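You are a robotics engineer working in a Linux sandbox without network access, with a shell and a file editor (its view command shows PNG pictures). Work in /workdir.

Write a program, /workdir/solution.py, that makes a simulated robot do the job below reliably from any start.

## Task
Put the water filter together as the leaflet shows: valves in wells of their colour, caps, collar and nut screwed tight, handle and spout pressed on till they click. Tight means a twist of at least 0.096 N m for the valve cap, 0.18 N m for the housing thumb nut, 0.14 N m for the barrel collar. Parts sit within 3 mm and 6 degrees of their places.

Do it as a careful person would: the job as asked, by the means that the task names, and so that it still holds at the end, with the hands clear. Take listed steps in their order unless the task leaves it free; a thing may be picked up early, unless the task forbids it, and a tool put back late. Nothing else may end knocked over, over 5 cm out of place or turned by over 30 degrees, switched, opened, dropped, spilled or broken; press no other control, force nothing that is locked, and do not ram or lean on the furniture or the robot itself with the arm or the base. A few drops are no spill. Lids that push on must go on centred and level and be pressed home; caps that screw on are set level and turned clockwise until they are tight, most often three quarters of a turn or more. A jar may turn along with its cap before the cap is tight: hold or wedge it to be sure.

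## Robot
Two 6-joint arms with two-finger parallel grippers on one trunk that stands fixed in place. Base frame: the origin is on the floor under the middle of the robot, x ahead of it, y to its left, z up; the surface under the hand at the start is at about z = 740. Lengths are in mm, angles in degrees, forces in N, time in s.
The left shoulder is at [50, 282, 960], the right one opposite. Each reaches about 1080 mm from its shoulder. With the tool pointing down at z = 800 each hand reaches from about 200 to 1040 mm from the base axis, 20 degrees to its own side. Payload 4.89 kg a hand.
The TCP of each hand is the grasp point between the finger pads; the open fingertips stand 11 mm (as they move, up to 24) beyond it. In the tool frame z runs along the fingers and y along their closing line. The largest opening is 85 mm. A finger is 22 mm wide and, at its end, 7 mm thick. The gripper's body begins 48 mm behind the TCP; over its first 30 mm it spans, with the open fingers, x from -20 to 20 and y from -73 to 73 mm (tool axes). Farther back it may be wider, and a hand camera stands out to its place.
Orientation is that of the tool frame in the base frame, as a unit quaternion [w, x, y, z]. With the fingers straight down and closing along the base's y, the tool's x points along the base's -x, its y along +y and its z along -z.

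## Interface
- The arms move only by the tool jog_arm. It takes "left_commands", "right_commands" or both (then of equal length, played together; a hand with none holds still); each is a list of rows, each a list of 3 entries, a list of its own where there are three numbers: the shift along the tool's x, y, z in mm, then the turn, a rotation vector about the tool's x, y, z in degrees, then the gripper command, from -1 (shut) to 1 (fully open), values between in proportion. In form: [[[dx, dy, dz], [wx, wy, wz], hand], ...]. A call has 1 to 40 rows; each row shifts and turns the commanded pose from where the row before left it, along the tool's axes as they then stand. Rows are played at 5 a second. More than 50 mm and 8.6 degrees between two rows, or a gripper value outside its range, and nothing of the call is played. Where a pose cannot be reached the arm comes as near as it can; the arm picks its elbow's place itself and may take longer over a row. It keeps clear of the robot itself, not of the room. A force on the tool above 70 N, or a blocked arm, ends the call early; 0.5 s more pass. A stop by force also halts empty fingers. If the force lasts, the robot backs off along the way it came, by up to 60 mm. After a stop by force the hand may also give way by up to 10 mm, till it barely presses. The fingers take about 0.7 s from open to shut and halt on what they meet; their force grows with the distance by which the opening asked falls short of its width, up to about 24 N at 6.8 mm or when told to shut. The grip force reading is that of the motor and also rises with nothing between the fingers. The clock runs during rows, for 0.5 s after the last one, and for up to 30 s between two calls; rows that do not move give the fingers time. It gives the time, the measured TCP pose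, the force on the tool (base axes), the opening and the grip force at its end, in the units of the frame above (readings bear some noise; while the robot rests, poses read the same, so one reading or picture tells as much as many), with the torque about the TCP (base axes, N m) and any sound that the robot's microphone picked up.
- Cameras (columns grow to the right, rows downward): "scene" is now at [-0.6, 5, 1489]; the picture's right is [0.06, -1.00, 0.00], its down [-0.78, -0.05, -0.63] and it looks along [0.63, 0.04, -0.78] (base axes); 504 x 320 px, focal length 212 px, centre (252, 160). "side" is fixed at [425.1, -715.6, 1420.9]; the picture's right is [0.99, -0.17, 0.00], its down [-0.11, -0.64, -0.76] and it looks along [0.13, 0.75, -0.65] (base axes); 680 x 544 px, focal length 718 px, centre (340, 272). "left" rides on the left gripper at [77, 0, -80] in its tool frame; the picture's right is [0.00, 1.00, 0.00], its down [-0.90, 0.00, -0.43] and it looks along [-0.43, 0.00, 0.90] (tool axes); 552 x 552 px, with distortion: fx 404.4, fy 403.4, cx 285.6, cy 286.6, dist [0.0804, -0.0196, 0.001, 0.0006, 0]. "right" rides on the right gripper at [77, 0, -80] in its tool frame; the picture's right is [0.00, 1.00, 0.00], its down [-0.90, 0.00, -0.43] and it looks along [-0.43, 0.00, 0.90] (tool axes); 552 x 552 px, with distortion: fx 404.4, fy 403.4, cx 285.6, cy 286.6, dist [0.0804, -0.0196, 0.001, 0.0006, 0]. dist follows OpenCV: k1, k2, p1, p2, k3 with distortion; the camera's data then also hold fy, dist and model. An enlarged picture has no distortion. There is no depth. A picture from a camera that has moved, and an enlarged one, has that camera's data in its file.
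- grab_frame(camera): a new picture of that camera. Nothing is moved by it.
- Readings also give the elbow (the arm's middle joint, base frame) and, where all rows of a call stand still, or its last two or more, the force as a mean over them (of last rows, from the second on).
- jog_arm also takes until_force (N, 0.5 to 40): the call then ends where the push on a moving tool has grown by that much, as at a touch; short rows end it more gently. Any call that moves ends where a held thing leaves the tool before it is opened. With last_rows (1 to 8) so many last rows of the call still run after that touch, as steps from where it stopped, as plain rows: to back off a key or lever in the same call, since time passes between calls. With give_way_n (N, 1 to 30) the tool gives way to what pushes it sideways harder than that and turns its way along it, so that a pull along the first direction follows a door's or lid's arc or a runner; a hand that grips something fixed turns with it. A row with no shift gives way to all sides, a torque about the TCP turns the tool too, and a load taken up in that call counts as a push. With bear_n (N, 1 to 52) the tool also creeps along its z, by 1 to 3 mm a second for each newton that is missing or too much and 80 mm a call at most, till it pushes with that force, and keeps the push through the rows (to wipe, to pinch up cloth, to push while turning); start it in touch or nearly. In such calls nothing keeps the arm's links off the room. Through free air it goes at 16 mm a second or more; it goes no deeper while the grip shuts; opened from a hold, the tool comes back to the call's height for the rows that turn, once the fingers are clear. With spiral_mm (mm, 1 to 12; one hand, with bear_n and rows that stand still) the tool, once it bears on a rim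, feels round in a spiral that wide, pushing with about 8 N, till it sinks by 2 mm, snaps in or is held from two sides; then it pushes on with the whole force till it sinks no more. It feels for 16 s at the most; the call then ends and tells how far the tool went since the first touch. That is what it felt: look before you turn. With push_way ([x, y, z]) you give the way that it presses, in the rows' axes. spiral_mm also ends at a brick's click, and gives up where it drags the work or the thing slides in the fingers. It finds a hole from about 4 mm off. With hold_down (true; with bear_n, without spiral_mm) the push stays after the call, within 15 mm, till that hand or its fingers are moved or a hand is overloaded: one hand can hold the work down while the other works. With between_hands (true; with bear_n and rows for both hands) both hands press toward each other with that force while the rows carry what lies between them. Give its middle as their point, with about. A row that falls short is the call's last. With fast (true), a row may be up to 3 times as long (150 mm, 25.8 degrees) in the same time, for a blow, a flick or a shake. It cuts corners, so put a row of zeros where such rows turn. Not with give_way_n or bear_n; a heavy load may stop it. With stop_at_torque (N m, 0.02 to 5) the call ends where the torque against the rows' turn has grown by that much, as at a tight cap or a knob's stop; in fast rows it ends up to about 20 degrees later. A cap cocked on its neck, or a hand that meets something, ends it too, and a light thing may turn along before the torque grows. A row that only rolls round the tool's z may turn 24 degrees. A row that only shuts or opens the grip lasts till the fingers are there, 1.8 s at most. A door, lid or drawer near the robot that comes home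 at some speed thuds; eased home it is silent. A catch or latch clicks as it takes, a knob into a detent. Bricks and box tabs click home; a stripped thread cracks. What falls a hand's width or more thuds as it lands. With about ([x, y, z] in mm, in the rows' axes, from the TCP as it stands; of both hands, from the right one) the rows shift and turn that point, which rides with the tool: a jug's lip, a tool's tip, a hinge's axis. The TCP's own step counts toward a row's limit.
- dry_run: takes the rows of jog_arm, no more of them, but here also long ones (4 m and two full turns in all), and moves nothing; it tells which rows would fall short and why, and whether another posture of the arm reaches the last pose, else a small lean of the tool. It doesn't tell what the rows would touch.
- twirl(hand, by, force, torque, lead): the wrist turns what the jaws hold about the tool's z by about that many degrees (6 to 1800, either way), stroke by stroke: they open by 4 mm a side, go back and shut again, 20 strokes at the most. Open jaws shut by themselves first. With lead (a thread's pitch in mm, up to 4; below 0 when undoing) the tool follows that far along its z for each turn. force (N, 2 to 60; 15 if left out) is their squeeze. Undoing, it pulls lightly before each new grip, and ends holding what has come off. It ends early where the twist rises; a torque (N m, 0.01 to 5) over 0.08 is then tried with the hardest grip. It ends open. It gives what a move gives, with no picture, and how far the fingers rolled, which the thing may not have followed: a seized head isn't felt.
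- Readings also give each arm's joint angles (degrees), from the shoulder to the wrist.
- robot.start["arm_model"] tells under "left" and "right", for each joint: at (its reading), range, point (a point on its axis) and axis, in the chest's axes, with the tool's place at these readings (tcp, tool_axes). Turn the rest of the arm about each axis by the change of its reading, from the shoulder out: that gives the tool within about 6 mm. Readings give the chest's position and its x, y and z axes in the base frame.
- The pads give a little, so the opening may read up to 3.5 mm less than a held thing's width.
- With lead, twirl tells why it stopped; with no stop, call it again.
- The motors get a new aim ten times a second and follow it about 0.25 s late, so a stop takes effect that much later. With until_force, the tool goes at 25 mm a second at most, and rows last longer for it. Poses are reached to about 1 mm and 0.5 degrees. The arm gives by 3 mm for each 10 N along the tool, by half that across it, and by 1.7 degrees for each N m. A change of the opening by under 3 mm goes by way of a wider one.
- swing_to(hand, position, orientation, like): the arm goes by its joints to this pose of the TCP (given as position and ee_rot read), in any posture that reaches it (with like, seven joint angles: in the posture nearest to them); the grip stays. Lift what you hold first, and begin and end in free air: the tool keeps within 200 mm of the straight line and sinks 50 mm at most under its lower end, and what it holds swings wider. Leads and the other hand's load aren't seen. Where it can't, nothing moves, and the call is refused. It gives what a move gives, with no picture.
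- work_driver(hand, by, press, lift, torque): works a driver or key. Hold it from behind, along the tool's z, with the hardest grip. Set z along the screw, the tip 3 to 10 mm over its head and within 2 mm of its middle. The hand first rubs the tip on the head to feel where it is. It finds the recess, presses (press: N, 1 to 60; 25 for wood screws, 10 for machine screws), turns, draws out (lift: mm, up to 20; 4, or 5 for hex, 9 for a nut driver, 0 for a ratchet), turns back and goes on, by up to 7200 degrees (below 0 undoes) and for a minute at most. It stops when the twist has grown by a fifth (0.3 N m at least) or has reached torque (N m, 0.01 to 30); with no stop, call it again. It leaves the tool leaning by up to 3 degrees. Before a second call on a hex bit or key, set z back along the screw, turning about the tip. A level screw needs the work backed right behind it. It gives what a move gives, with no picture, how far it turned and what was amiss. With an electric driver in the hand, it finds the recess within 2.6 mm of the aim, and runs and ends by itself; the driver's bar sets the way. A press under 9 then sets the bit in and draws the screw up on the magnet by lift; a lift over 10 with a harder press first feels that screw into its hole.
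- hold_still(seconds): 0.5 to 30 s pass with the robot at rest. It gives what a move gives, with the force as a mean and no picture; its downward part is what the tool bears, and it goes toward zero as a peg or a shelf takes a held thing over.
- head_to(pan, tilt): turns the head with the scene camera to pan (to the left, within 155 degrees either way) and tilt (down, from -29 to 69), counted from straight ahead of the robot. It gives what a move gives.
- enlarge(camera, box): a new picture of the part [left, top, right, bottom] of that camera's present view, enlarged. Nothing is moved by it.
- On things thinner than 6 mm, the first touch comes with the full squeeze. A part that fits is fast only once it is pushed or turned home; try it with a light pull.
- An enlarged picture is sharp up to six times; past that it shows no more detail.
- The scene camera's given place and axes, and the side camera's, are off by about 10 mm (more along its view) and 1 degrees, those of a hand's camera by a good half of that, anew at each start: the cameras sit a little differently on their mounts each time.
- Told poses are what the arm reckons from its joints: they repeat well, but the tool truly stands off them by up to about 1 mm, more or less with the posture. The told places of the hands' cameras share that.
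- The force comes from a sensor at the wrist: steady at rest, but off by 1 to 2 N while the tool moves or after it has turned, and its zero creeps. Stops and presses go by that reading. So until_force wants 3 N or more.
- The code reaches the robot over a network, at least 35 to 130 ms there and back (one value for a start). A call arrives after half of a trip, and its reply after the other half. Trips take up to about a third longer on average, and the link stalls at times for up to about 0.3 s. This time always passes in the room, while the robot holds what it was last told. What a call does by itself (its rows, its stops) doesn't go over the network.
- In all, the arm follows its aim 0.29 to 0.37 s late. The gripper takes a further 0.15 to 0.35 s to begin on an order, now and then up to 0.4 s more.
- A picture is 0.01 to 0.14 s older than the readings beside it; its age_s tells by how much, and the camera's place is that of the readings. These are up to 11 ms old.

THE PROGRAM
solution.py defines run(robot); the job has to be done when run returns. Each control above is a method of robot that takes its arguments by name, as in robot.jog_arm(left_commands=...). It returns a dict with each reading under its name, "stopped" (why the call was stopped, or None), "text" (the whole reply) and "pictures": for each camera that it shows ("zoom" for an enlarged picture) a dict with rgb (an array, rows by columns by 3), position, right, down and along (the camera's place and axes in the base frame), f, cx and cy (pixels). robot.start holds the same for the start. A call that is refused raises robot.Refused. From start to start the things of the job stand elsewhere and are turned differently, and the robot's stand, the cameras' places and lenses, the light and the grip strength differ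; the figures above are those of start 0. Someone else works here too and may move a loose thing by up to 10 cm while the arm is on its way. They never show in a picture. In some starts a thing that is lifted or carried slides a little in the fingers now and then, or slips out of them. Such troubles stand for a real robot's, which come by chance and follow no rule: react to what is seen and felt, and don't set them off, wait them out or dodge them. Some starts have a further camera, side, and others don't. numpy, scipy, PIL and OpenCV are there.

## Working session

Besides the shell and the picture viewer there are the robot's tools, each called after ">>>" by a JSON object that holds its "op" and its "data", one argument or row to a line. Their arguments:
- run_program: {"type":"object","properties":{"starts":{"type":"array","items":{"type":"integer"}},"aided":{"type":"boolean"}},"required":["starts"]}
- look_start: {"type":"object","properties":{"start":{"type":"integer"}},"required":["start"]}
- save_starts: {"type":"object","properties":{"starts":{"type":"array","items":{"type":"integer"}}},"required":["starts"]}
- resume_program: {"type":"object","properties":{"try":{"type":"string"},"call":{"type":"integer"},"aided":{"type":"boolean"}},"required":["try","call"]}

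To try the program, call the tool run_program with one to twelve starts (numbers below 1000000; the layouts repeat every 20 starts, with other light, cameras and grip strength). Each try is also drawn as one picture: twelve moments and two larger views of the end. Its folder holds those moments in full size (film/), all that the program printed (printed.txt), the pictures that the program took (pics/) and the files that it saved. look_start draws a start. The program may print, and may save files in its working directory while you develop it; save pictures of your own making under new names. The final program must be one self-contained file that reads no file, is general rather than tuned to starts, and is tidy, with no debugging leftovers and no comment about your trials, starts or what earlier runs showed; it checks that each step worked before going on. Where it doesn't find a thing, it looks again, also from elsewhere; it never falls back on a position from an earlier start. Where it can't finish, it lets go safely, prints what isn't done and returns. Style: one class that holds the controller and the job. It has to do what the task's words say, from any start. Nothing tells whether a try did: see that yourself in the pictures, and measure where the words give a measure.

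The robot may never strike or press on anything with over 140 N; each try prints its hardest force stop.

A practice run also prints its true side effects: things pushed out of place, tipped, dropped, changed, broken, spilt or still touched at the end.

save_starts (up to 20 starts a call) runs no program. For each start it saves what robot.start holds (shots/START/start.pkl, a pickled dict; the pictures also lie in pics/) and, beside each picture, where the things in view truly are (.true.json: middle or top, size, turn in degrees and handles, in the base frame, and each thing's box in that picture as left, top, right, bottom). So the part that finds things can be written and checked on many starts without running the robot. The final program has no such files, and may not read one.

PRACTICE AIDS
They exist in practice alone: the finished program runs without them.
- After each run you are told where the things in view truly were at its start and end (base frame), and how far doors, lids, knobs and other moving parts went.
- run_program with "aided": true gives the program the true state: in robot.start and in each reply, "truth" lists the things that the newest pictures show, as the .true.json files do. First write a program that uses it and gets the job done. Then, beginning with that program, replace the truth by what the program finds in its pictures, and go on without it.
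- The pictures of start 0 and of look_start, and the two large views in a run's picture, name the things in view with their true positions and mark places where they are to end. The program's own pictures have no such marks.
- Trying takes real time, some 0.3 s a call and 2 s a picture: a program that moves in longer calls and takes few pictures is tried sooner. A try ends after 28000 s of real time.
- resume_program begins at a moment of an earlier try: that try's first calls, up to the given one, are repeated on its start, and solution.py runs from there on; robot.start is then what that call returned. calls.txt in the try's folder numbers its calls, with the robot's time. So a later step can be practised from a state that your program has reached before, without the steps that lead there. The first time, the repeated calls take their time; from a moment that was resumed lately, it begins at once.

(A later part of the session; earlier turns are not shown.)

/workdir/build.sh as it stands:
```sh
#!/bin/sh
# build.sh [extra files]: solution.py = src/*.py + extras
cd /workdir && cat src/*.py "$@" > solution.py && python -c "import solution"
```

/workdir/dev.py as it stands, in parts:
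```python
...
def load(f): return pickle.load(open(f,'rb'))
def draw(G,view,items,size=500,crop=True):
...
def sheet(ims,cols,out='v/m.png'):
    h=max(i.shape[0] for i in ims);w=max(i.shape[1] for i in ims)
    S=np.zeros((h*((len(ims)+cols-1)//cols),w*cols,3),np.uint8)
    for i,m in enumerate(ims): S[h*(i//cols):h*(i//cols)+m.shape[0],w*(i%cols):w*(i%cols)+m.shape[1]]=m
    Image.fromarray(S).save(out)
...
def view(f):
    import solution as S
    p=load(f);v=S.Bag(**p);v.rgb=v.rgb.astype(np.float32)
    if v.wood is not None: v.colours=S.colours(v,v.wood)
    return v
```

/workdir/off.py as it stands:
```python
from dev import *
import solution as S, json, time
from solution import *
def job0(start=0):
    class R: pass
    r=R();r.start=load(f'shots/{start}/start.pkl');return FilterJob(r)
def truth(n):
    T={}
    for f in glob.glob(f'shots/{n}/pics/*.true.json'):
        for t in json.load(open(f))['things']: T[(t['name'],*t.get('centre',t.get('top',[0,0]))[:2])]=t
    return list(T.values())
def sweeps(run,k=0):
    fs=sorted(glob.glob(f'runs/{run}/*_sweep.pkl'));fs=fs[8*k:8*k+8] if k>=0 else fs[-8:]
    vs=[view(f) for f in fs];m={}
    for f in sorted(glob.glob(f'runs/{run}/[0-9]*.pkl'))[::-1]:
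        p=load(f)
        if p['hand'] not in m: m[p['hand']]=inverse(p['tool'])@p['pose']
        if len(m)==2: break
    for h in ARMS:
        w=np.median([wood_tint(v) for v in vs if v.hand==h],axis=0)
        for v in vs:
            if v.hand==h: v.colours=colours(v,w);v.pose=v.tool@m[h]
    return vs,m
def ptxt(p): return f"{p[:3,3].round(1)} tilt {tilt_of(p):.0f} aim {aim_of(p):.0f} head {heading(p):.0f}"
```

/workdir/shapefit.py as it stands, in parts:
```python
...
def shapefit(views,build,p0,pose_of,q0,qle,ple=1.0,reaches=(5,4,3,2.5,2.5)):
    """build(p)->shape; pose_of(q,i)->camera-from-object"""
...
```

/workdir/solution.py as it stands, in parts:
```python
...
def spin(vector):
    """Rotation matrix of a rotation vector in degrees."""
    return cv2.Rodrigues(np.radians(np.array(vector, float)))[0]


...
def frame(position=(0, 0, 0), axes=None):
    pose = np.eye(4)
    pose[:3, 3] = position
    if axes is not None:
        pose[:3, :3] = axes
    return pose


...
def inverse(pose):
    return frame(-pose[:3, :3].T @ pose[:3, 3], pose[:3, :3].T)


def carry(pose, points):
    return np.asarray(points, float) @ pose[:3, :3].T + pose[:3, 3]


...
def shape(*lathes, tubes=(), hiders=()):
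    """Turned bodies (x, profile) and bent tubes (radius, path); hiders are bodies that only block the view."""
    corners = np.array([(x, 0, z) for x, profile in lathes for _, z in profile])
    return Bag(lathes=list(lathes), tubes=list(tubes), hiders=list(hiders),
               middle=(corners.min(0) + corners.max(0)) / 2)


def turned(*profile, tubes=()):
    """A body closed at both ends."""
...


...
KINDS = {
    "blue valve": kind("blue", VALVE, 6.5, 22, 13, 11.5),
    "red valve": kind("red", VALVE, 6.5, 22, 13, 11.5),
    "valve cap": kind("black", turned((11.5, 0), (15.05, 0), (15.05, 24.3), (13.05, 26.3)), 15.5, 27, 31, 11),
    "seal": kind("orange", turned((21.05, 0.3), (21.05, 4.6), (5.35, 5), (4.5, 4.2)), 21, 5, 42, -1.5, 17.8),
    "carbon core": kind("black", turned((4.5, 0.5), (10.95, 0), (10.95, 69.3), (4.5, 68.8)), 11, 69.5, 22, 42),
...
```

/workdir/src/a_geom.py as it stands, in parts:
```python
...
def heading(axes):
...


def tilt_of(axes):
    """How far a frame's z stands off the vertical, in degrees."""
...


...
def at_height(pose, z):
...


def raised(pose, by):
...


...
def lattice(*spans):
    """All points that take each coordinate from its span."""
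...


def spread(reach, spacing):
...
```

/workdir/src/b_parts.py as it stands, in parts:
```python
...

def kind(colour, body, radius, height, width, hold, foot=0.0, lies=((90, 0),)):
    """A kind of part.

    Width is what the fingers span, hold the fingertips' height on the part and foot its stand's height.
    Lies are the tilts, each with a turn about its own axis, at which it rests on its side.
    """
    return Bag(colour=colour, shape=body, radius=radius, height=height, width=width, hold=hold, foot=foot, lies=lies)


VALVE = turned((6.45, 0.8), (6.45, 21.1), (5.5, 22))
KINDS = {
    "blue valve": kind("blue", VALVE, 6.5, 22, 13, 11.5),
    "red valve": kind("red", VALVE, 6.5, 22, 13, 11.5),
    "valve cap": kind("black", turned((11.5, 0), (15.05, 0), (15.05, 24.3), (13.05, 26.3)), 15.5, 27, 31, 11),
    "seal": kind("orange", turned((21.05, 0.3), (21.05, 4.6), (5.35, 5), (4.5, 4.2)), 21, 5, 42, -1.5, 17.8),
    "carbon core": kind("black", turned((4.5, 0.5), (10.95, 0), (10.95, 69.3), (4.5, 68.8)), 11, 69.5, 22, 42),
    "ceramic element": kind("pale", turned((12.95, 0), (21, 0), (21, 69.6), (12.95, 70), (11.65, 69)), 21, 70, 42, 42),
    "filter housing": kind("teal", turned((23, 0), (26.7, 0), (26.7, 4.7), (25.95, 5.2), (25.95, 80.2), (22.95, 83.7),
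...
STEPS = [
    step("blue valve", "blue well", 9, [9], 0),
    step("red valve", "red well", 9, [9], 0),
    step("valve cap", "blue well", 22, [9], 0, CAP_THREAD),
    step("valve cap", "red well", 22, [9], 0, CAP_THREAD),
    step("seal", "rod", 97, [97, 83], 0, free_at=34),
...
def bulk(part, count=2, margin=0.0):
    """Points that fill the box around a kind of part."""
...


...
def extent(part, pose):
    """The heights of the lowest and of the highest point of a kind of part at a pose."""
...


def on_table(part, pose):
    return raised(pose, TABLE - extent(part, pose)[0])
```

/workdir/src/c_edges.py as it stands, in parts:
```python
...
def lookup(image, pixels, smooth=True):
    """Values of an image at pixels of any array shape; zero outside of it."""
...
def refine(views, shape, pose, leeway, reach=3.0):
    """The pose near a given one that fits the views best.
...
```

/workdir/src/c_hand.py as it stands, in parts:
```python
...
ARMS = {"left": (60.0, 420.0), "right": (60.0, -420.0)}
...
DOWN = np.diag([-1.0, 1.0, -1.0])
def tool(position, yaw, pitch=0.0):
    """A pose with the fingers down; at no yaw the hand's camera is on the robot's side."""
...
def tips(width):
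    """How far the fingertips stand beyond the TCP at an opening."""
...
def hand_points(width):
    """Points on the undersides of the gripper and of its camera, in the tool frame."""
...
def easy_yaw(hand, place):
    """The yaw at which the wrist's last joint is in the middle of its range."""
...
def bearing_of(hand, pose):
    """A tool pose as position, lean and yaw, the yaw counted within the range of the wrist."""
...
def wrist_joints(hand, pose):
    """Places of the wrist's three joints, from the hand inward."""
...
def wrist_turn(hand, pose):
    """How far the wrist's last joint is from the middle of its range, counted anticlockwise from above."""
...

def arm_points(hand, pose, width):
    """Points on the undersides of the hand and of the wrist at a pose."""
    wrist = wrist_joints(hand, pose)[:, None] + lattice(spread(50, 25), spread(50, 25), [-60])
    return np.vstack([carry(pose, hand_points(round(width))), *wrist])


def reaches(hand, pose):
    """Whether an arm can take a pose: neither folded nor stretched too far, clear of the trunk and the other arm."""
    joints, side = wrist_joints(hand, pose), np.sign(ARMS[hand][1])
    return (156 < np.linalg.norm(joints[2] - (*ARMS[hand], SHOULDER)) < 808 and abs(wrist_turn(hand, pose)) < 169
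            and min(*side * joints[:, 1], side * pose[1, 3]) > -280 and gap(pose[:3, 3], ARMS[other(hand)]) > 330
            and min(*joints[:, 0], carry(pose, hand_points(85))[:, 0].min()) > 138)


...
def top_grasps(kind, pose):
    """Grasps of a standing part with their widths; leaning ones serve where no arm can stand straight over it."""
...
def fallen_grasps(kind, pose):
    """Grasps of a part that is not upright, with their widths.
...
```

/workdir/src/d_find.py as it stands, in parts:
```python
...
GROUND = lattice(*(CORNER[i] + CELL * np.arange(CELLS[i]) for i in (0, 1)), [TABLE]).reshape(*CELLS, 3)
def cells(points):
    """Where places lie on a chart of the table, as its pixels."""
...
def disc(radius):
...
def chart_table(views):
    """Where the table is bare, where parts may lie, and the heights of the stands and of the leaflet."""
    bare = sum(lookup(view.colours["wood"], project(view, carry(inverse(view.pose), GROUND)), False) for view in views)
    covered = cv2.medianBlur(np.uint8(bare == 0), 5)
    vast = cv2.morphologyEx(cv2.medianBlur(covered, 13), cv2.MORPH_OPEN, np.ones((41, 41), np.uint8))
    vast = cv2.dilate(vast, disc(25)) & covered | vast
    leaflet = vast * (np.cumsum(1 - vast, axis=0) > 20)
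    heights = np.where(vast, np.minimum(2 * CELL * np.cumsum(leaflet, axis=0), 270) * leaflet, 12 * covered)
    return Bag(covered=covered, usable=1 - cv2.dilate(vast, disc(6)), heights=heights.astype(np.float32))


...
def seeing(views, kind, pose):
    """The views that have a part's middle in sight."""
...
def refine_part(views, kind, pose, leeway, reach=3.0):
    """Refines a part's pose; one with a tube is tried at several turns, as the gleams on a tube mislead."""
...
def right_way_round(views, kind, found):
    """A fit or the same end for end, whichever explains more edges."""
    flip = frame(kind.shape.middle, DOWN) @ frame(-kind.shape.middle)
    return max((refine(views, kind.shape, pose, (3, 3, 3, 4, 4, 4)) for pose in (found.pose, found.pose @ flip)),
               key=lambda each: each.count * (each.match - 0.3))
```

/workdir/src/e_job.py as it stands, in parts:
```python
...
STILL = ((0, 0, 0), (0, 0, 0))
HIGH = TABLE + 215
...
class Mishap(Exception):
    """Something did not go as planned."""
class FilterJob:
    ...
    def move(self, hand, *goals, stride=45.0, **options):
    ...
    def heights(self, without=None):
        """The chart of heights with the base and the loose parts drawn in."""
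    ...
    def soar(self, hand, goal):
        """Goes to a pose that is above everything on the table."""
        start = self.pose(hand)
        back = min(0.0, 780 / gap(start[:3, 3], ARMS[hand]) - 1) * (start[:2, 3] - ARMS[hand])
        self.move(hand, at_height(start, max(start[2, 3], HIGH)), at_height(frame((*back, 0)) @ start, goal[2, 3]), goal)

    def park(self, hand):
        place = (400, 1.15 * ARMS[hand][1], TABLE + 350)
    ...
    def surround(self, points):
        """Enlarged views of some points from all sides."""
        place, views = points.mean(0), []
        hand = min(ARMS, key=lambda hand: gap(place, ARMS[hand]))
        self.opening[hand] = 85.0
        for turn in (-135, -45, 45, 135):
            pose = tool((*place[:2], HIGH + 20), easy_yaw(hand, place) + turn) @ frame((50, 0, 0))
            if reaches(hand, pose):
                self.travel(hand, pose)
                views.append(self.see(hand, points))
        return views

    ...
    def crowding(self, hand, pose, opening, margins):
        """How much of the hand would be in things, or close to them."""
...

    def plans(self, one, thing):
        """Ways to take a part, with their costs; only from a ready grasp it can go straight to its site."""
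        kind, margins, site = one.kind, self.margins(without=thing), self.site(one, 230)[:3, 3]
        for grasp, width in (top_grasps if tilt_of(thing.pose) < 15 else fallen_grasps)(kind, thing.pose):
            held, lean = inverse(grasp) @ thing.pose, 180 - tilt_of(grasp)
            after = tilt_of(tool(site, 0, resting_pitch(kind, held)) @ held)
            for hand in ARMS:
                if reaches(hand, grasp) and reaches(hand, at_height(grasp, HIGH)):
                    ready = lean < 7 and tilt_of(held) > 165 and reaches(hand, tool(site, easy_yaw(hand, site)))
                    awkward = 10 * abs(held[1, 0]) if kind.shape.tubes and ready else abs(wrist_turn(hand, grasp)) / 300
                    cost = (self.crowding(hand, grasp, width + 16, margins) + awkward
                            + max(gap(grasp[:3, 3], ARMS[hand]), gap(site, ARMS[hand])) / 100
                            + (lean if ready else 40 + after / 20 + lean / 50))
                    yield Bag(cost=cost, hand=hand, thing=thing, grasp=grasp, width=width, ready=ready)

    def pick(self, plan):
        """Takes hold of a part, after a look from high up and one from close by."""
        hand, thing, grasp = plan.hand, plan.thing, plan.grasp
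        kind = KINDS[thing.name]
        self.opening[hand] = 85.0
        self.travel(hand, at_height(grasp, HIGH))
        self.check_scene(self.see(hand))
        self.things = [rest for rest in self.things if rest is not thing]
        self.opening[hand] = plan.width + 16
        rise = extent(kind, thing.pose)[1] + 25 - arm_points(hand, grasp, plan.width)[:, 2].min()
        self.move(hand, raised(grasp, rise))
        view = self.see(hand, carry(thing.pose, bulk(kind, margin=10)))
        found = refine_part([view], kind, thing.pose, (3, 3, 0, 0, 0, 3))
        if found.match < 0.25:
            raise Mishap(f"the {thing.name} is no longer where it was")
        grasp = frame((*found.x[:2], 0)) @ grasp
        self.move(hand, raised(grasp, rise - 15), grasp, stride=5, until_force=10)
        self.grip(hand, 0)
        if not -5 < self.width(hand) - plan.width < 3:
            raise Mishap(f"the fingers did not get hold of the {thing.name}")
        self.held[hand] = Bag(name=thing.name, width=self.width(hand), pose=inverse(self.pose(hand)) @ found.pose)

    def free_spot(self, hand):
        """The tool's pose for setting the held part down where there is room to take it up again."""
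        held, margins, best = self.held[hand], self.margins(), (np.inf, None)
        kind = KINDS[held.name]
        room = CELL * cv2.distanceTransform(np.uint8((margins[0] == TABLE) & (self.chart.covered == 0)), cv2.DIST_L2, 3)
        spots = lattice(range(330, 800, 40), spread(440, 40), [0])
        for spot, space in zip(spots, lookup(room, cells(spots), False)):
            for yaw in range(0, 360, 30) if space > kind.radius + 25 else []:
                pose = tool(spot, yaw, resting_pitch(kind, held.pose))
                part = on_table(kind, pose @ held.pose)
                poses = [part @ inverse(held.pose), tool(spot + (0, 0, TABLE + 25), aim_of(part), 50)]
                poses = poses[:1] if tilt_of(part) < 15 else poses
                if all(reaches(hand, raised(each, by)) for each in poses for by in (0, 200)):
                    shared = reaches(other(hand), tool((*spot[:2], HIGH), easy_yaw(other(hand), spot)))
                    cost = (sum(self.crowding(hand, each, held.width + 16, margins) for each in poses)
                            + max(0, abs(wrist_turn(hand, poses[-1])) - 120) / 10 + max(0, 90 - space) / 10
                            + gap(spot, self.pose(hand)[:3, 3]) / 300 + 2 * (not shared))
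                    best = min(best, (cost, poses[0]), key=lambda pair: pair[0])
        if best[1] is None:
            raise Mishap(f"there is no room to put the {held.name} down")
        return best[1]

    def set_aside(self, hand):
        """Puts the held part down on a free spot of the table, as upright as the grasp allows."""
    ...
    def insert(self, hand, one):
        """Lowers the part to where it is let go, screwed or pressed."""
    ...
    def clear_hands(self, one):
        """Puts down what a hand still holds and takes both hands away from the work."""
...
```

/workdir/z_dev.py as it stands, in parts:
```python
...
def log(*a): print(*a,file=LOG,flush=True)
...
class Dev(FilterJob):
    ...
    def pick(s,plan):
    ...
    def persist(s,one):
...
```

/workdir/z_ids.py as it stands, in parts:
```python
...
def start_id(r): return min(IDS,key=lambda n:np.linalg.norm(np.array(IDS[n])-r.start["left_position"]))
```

```bash
cd /workdir && cat > sf2.py <<'EOF'
from shapefit import *
import solution as S
def lying_fit(run,ns,name,pose,build,p0,size=330):
    vs=[view(glob.glob(f'runs/{run}/{n:03}_*.pkl')[0]) for n in ns]
    piv=carry(pose,S.KINDS[name].shape.middle)
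    def pose_of(q,i): return inverse(vs[i].pose)@frame(piv+q[:3]+np.r_[q[6+2*i:8+2*i],0],spin(q[3:6]))@frame(-piv)@pose
    sh,q=shapefit(vs,build,p0,pose_of,np.zeros(6+2*len(vs)),[2,2,1,3,3,3]+[.5]*2*len(vs),1.0,(10,7,5,4,3,2.5))
    print(q)
    return [draw(G,v,[(sh,pose_of(q,i))],size) for i,v in enumerate(vs)]
def P(x,y,z,tilt,aim,roll=0): return frame((x,y,z),spin((0,0,aim))@spin((0,tilt,0))@spin((0,0,roll)))
EOF
python - <<'EOF'
from sf2 import *
ims=lying_fit('013_start1',range(118,122),'valve cap',P(577,-208.5,755.7,90,114),lambda p:S.turned((p.ri,p.zi),(p.rh,0),(p.rs,0),(p.rs,p.z1),(p.r,p.z1),(p.r,p.z2),(p.rt,p.zt)),dict(ri=10.8,zi=1.,rh=12,rs=14,z1=9.5,r=15.05,z2=24.3,rt=13.05,zt=26.3))
sheet(ims,4)
EOF
```

```text
match 0.68 {'ri': 11.24, 'zi': 1.03, 'rh': 12.2, 'rs': 14.39, 'z1': 8.92, 'r': 15.47, 'z2': 25.1, 'rt': 12.93, 'zt': 26.85}
[ 0.32 -0.27  0.33 -0.01  0.   -0.17 -0.06 -0.05  0.   -0.    0.02  0.18  0.07 -0.15]
```

View /workdir/v/m.png

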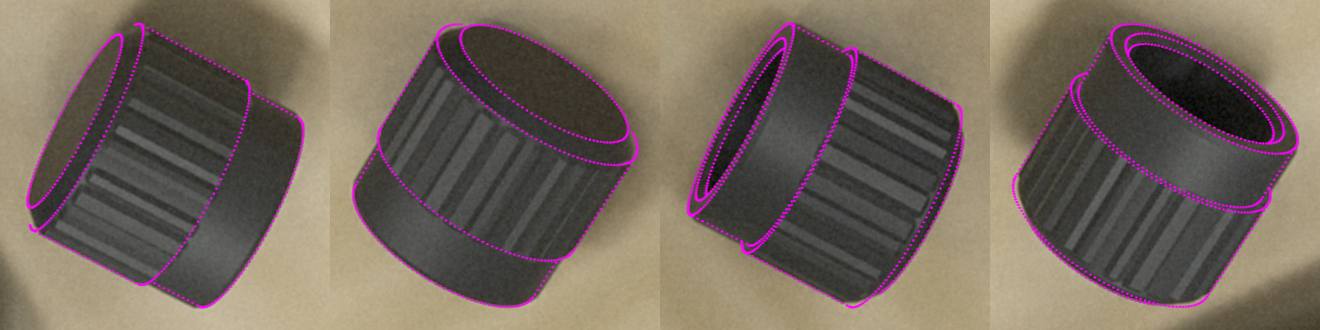

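```bash
cd /workdir && cat > cmpmodel.py <<'EOF'
from off import *
def cmp(name,models,runs='01[13]*'):
    k=KINDS[name];R={m:{'pick':[],'offer':[],'sweep':[]} for m in models}
    for d in sorted(glob.glob(f'runs/{runs}')):
        prev=None
        for f in sorted(glob.glob(d+'/[0-9]*_pick.pkl')+glob.glob(d+'/[0-9]*_offer.pkl')):
            p=load(f)
            if 'offer' in f and p['held']['name']==name:
                v=view(f);v.pose=inverse(v.tool)@v.pose
                for m in models: r=refine([v],models[m],p['held']['pose'],(1.5,1,1.5,0,0,0));R[m]['offer'].append([*r.x[:3],r.match])
            if 'pick' in f and prev and len(prev['things'])==len(p['things'])+1:
                t=[a for a in prev['things'] if not any(np.allclose(a['pose'],b['pose']) for b in p['things'])]
                if len(t)==1 and t[0]['name']==name and tilt_of(t[0]['pose'])<5:
                    v=view(f)
                    for m in models: r=refine([v],models[m],t[0]['pose'],(3,3,0,0,0,0));R[m]['pick'].append([*(r.x[:3]@v.tool[:3,:3]),r.match])
            prev=p
        vs,_=sweeps(d[5:]);th=load(sorted(glob.glob(d+'/[0-9]*_pick.pkl'))[0])['things']
        for t in th:
            if t['name']==name:
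                for m in models: r=refine(seeing(vs,k,t['pose']),models[m],t['pose'],(3,3,0,0,0,0));R[m]['sweep'].append([*r.x[:3],r.match])
    for m in models:
        for w,a in R[m].items():
            a=np.array(a);print(m,w,len(a),'mean',a.mean(0),'sd',a.std(0),'min',a[:,3].min().round(2))
EOF
python - <<'EOF'
from cmpmodel import *
cmp('valve cap',dict(old=KINDS['valve cap'].shape,new=turned((11.25,1),(12.2,0),(14.4,0),(14.4,9),(15.3,9),(15.2,24.3),(13,26.7)),mid=turned((11.25,1),(12.2,0),(14.4,0),(15.2,9),(15.05,24.3),(13.05,26.4))))
EOF
```

```text
old pick 4 mean [ 0.34 -0.62 -0.    0.62] sd [0.58 0.47 0.   0.07] min 0.56
old offer 9 mean [-0.46 -0.21  0.31  0.73] sd [0.14 0.52 0.27 0.06] min 0.61
old sweep 16 mean [ 0.   -0.    0.    0.71] sd [0.01 0.   0.   0.06] min 0.61
new pick 4 mean [ 0.57 -0.61 -0.    0.47] sd [0.56 0.45 0.   0.04] min 0.43
new offer 9 mean [ 0.57 -0.19 -0.33  0.45] sd [0.14 0.51 0.21 0.07] min 0.39
new sweep 16 mean [ 0.04 -0.09 -0.    0.66] sd [0.2  0.21 0.   0.06] min 0.56
mid pick 4 mean [ 0.38 -0.62 -0.    0.49] sd [0.58 0.46 0.   0.02] min 0.46
mid offer 9 mean [ 0.87 -0.19 -0.85  0.43] sd [0.13 0.52 0.2  0.06] min 0.37
mid sweep 16 mean [-0.02 -0.12 -0.    0.67] sd [0.18 0.18 0.   0.05] min 0.58
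```

```bash
cd /workdir && cat > ed.py <<'EOF'
def ed(p,*pairs):
    p='/workdir/src/'+p if not p.startswith('/') else p;s=open(p).read()
    for a,b in zip(pairs[::2],pairs[1::2]):
        assert s.count(a)==1,(s.count(a),a)
        s=s.replace(a,b)
    open(p,'w').write(s)
EOF
python - <<'EOF'
from ed import ed
ed('b_parts.py',
'''foot=0.0, lies=((90, 0),)):''','''foot=0.0, lies=((90, 0),), even=False):''',
'''at which it rests on its side.
    """
    return Bag(colour=colour, shape=body, radius=radius, height=height, width=width, hold=hold, foot=foot, lies=lies)''',
'''at which it rests on its side.
    An even part is the same at both ends.
    """
    return Bag(colour=colour, shape=body, radius=radius, height=height, width=width, hold=hold, foot=foot, lies=lies,
               even=even)''',
'kind("blue", VALVE, 6.5, 22, 13, 11.5)','kind("blue", VALVE, 6.5, 22, 13, 11.5, even=True)',
'kind("red", VALVE, 6.5, 22, 13, 11.5)','kind("red", VALVE, 6.5, 22, 13, 11.5, even=True)',
'turned((11.5, 0), (15.05, 0), (15.05, 24.3), (13.05, 26.3)), 15.5, 27, 31, 11),','turned((11.25, 1), (12.2, 0), (15.05, 0), (15.05, 24.3), (13.05, 26.3)),\n                      15.5, 27, 31, 11),',
'21, 5, 42, -1.5, 17.8),','21, 5, 42, -1.5, 17.8,\n                 even=True),',
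'11, 69.5, 22, 42),','11, 69.5, 22, 42,\n                        even=True),',
'turned((12.95, 0), (21, 0), (21, 69.6), (12.95, 70), (11.65, 69)), 21, 70, 42, 42),','turned((11.65, 1), (12.95, 0), (21, 0), (21, 69.6), (12.95, 70), (11.65, 69)),\n                            21, 70, 42, 42, even=True),',
'''def on_table(part, pose):''','''def end_for_end(part, pose):
    return pose @ frame(part.shape.middle, DOWN) @ frame(-part.shape.middle)


def on_table(part, pose):''')
ed('c_hand.py',
'''def arm_points(hand, pose, width):
    """Points on the undersides of the hand and of the wrist at a pose."""
    wrist = wrist_joints(hand, pose)[:, None] + lattice(spread(50, 25), spread(50, 25), [-60])
    return np.vstack([carry(pose, hand_points(round(width))), *wrist])
''','''def wrist_points(hand, pose):
    return np.vstack(wrist_joints(hand, pose)[:, None] + lattice(spread(50, 25), spread(50, 25), [-65]))


def arm_points(hand, pose, width):
    """Points on the undersides of the hand and of the wrist at a pose."""
    return np.vstack([carry(pose, hand_points(round(width))), wrist_points(hand, pose)])
''',
'''            and min(*joints[:, 0], carry(pose, hand_points(85))[:, 0].min()) > 138)''',
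'''            and min(*joints[:, 0], carry(pose, hand_points(85))[:, 0].min()) > 138 and max(side * joints[:, 1]) < 780)''')
ed('d_find.py',
'''    """Where the table is bare, where parts may lie, and the heights of the stands and of the leaflet."""''',
'''    """Where the table is bare, where parts may lie, the heights of stands and leaflet, and the table's far edge."""''',
'''    return Bag(covered=covered, usable=1 - cv2.dilate(vast, disc(6)), heights=heights.astype(np.float32))''',
'''    return Bag(covered=covered, usable=1 - cv2.dilate(vast, disc(6)), heights=heights.astype(np.float32),
               edge=GROUND[(1 - vast).sum(1) > 60, 0, 0].max(initial=0))''',
'''    """A fit or the same end for end, whichever explains more edges."""
    flip = frame(kind.shape.middle, DOWN) @ frame(-kind.shape.middle)
    return max((refine(views, kind.shape, pose, (3, 3, 3, 4, 4, 4)) for pose in (found.pose, found.pose @ flip)),
               key=lambda each: each.count * (each.match - 0.3))''',
'''    """A fit or the same end for end, whichever explains more edges; of an even part, the more upright one."""
    fits = [refine(views, kind.shape, pose, (3, 3, 3, 4, 4, 4)) for pose in (found.pose, end_for_end(kind, found.pose))]
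    return max(fits, key=lambda each: -tilt_of(each.pose) if kind.even else each.count * (each.match - 0.3))''')
ed('e_job.py',
'''        self.move(hand, at_height(start, max(start[2, 3], HIGH)), at_height(frame((*back, 0)) @ start, goal[2, 3]), goal)
''','''        self.move(hand, at_height(start, max(start[2, 3], HIGH)),
                  tool((*start[:2, 3] + back, goal[2, 3]), bearing_of(hand, start)[6]), goal)
''',
'''        self.opening[hand] = 85.0
        for turn in (-135, -45, 45, 135):
            pose = tool((*place[:2], HIGH + 20), easy_yaw(hand, place) + turn) @ frame((50, 0, 0))
            if reaches(hand, pose):''','''        self.opening[hand], margins = 85.0, self.margins()
        for turn in (-135, -45, 45, 135):
            pose = tool((*place[:2], HIGH + 20), easy_yaw(hand, place) + turn) @ frame((50, 0, 0))
            if self.clears(hand, pose, margins) and not self.crowding(hand, pose, 85, margins):''',
'''    def plans(self, one, thing):
        """Ways to take a part, with their costs; only from a ready grasp it can go straight to its site."""
        kind, margins, site = one.kind, self.margins(without=thing), self.site(one, 230)[:3, 3]
        for grasp, width in (top_grasps if tilt_of(thing.pose) < 15 else fallen_grasps)(kind, thing.pose):
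            held, lean = inverse(grasp) @ thing.pose, 180 - tilt_of(grasp)
''','''    def clears(self, hand, pose, margins):
        """Whether an arm can come down to a pose with its wrist clear of all things and of a wall behind the table."""
        wrist = wrist_points(hand, pose)
        return (reaches(hand, pose) and reaches(hand, at_height(pose, max(pose[2, 3], HIGH)))
                and (lookup(margins[-1], cells(wrist), False) + 8 < wrist[:, 2]).all()
                and max(*wrist[:, 0] + 30, carry(pose, hand_points(85))[:, 0].max() + 15) < self.chart.edge)

    def plans(self, one, thing):
        """Ways to take a part, with their costs; only from a ready grasp it can go straight to its site."""
        kind, margins, site = one.kind, self.margins(without=thing), self.site(one, 230)[:3, 3]
        for pose, grasp, width in grasps(kind, thing.pose):
            held, lean = inverse(grasp) @ pose, 180 - tilt_of(grasp)
''',
'''                if reaches(hand, grasp) and reaches(hand, at_height(grasp, HIGH)):''','''                if self.clears(hand, grasp, margins):''',
'''thing=thing, grasp=grasp,''','''thing=thing, pose=pose, grasp=grasp,''',
'''        rise = extent(kind, thing.pose)[1]''','''        rise = extent(kind, plan.pose)[1]''',
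'''carry(thing.pose, bulk(kind, margin=10)))
        found = refine_part([view], kind, thing.pose,''','''carry(plan.pose, bulk(kind, margin=10)))
        found = refine_part([view], kind, plan.pose,''',
'''                if all(reaches(hand, raised(each, by)) for each in poses for by in (0, 200)):''','''                if all(self.clears(hand, each, margins) for each in poses):''')
s=open('/workdir/src/c_hand.py').read().rstrip('\n')+'''


def grasps(kind, pose):
    """The grasps of a part, each with the pose that the part is taken to have and with its width."""
    if tilt_of(pose) < 15:
        return [(pose, *grasp) for grasp in top_grasps(kind, pose)]
    poses = [pose] + [end_for_end(kind, pose)] * kind.even
    return [(each, *grasp) for each in poses for grasp in fallen_grasps(kind, each)]


'''
open('/workdir/src/c_hand.py','w').write(s)
EOF
./build.sh; cat > /tmp/t6.py <<'EOF'
import sys;sys.path.insert(0,'/workdir')
from off import *
for d in sorted(glob.glob('runs/0*')):
    try: vs,_=sweeps(d[5:]);c=chart_table(vs)
    except Exception as e: continue
    th=load(sorted(glob.glob(d+'/[0-9]*.pkl'))[19])['things'] if len(glob.glob(d+'/[0-9]*.pkl'))>19 else []
    print(d,GROUND[c.usable.sum(1)>60,0,0].min(),c.edge,max([t['pose'][0,3] for t in th],default=0))
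for n in range(20):
    T=truth(n);print(n,[t['centre'][:2]+[t['yaw']] for t in T if t['name']=='leaflet'],min(t['centre'][0] for t in T if t['name'] in KINDS),max((t['centre'][0],t['centre'][1],t['name']) for t in T if t['name'] in KINDS))
EOF
python /tmp/t6.py
```

```text
runs/008_start0 366.0 1074.0 748.7871679379813
runs/008_start1 258.0 981.0 0
runs/008_start2 315.0 1029.0 701.8185458342028
runs/008_start3 414.0 1080.0 875.2234901016724
runs/009_start0 366.0 1074.0 748.7255445674564
runs/009_start1 258.0 975.0 646.1475925397889
runs/009_start3 408.0 1068.0 875.2237792131615
runs/009_start4 267.0 984.0 631.5020000492549
runs/010_start0 366.0 1074.0 748.7350897588013
runs/010_start1 267.0 978.0 645.8645321121006
runs/010_start4 267.0 984.0 631.5646104907619
runs/011_start106 315.0 1026.0 630.0198897699571
runs/011_start109 267.0 978.0 652.1803601394435
runs/011_start110 216.0 927.0 620.3571648151707
runs/011_start112 318.0 1029.0 726.5738370210801
runs/013_start1 267.0 978.0 645.7650960678541
runs/013_start3 417.0 1080.0 875.1443500593734
runs/013_start5 216.0 927.0 605.8181736843604
runs/013_start7 216.0 927.0 604.6192782520054
0 [] 426.0 (749.0, -7.0, 'blue valve')
1 [] 322.0 (646.0, 231.0, 'red valve')
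2 [] 380.0 (702.0, 172.0, 'piston')
3 [] 476.0 (875.0, 338.0, 'valve cap')
4 [] 324.0 (632.0, -154.0, 'ceramic element')
5 [[769.0, -1.0, -90.0]] 244.0 (606.0, 249.0, 'valve cap')
6 [] 349.0 (630.0, 389.0, 'valve cap')
7 [[728.0, 2.0, -89.0]] 250.0 (605.0, 310.0, 'pump handle')
8 [] 442.0 (844.0, 296.0, 'blue valve')
9 [] 353.0 (653.0, 5.0, 'filter housing')
10 [] 246.0 (621.0, -146.0, 'filter housing')
11 [] 460.0 (777.0, -264.0, 'carbon core')
12 [] 348.0 (726.0, 353.0, 'barrel collar')
13 [] 308.0 (651.0, -7.0, 'valve cap')
14 [[752.0, -143.0, -88.0]] 306.0 (677.0, 116.0, 'valve cap')
15 [] 414.0 (703.0, 67.0, 'valve cap')
16 [] 265.0 (621.0, 359.0, 'piston')
17 [] 405.0 (759.0, 205.0, 'piston')
18 [] 343.0 (708.0, 0.0, 'pump handle')
19 [] 257.0 (566.0, 172.0, 'piston')
numpy/_core/fromnumeric.py:3860: RuntimeWarning: Mean of empty slice.
  return _methods._mean(a, axis=axis, dtype=dtype,
numpy/_core/_methods.py:144: RuntimeWarning: invalid value encountered in scalar divide
  ret = ret.dtype.type(ret / rcount)
```

```bash
cd /workdir && cat > z_exp.py <<'EOF'
ORDER={0:[(8,'I'),(9,'I')],2:[(13,'L'),(2,'I')],4:[(10,'L'),(11,'I')],6:[(10,''),(12,'I'),(13,'N')],
       8:[(0,'N'),(1,'N'),(2,'N'),(3,'N')],9:[(4,'N'),(5,'N'),(6,'N'),(7,'N')],12:[(8,'N'),(9,'N'),(13,'N')],14:[(10,'N'),(11,'N'),(12,'N')]}
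class Exp(Dev):
    drop=False;mode='';flip=False
    def tr(s,name):
        log('TRUTH',[(t['centre'],t['yaw'],t['tilt']) for t in s.now.get('truth',[]) if t['name']==name])
    def look_on_site(s,one): super().look_on_site(one);s.tr(one.name)
    def examine(s,name,pose):
        r=super().examine(name,pose);s.tr(name)
        if r: log('  middle',carry(s.things[-1].pose,KINDS[name].shape.middle))
        return r
    def jog(s,hand,rows,**k):
        if s.drop and s.held[hand]:
            s.drop=False;i=int(s.rng.uniform(.3,1.0)*len(rows))-1;w=s.width(hand)+10;log('DROP row',i,'of',len(rows))
            rows=[(*r[:2],w if i<=n<i+4 else 0) for n,r in enumerate(rows+[STILL]*6)]
        return super().jog(hand,rows,**k)
    def offer(s,hand,one):
        if s.mode=='N': s.mode='';s.drop=True
        return super().offer(hand,one)
    def fetch(s,one):
        k=one.kind
        if s.mode in('L','I'):
            s.mode='F' if s.mode=='I' else '';P=[]
            for t in s.things:
                if t.name==one.name:
                    m=s.margins(t)
                    for y in ([heading(t.pose)+90,heading(t.pose)-90] if k.shape.tubes else range(0,360,10)):
                        g=tool(carry(t.pose,(0,0,max(k.hold,9))),y,-40)@frame((0,0,-tips(k.width)+(0 if k.hold<20 else 8)))
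                        P+=[Bag(cost=s.crowding(h,g,k.width+16,m)+abs(wrist_turn(h,g))/100,hand=h,thing=t,pose=t.pose,grasp=g,width=k.width,ready=False) for h in ARMS if s.clears(h,g,m)]
            p=min(P,key=lambda p:p.cost);s.pick(p);s.move(p.hand,raised(s.pose(p.hand),25),stride=10);s.set_aside(p.hand);s.things.pop();raise Mishap('laid')
        if s.mode=='F':
            s.mode='';t=[t for t in s.things if t.name==one.name and 15<tilt_of(t.pose)<150]
            if t:
                t[0].pose=end_for_end(k,t[0].pose)
                for _ in range(3):
                    p=min(s.plans(one,t[0]),key=lambda p:p.cost);s.pick(p);s.move(p.hand,raised(s.pose(p.hand),25),stride=10);s.set_aside(p.hand);t=[s.things[-1]]
                    if tilt_of(t[0].pose)<15: break
                s.things.pop();raise Mishap('inverted')
        return super().fetch(one)
    def work(s):
        n=start_id(s.robot);s.rng=np.random.default_rng(n);o=[i for i,_ in ORDER[n]]
        STEPS[:]=[STEPS[i] for i in o]+[x for i,x in enumerate(STEPS) if i not in o]
        for one,(_,s.mode) in zip(STEPS,ORDER[n]):
            s.sounds.clear()
            if not s.persist(one): print('FAILED',one.name);break
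            s.done.append(one)
        s.clear_hands(one)
JOB=Exp
SHIFTS=SHIFTS[:5]
EOF
./build.sh z_dev.py z_ids.py z_exp.py
cat > story.sh <<'EOF'
#!/bin/sh
for r in "$@"; do echo "#### $r"; grep -E "=====|MISHAP|DROP|plan |examine|TRUTH|middle|on site|cpu|leant|Error" runs/$r/log.txt | sed 's/^stock.*missing/missing/' | cut -c1-150; done
EOF
chmod +x story.sh
```

```text
(no output)
```

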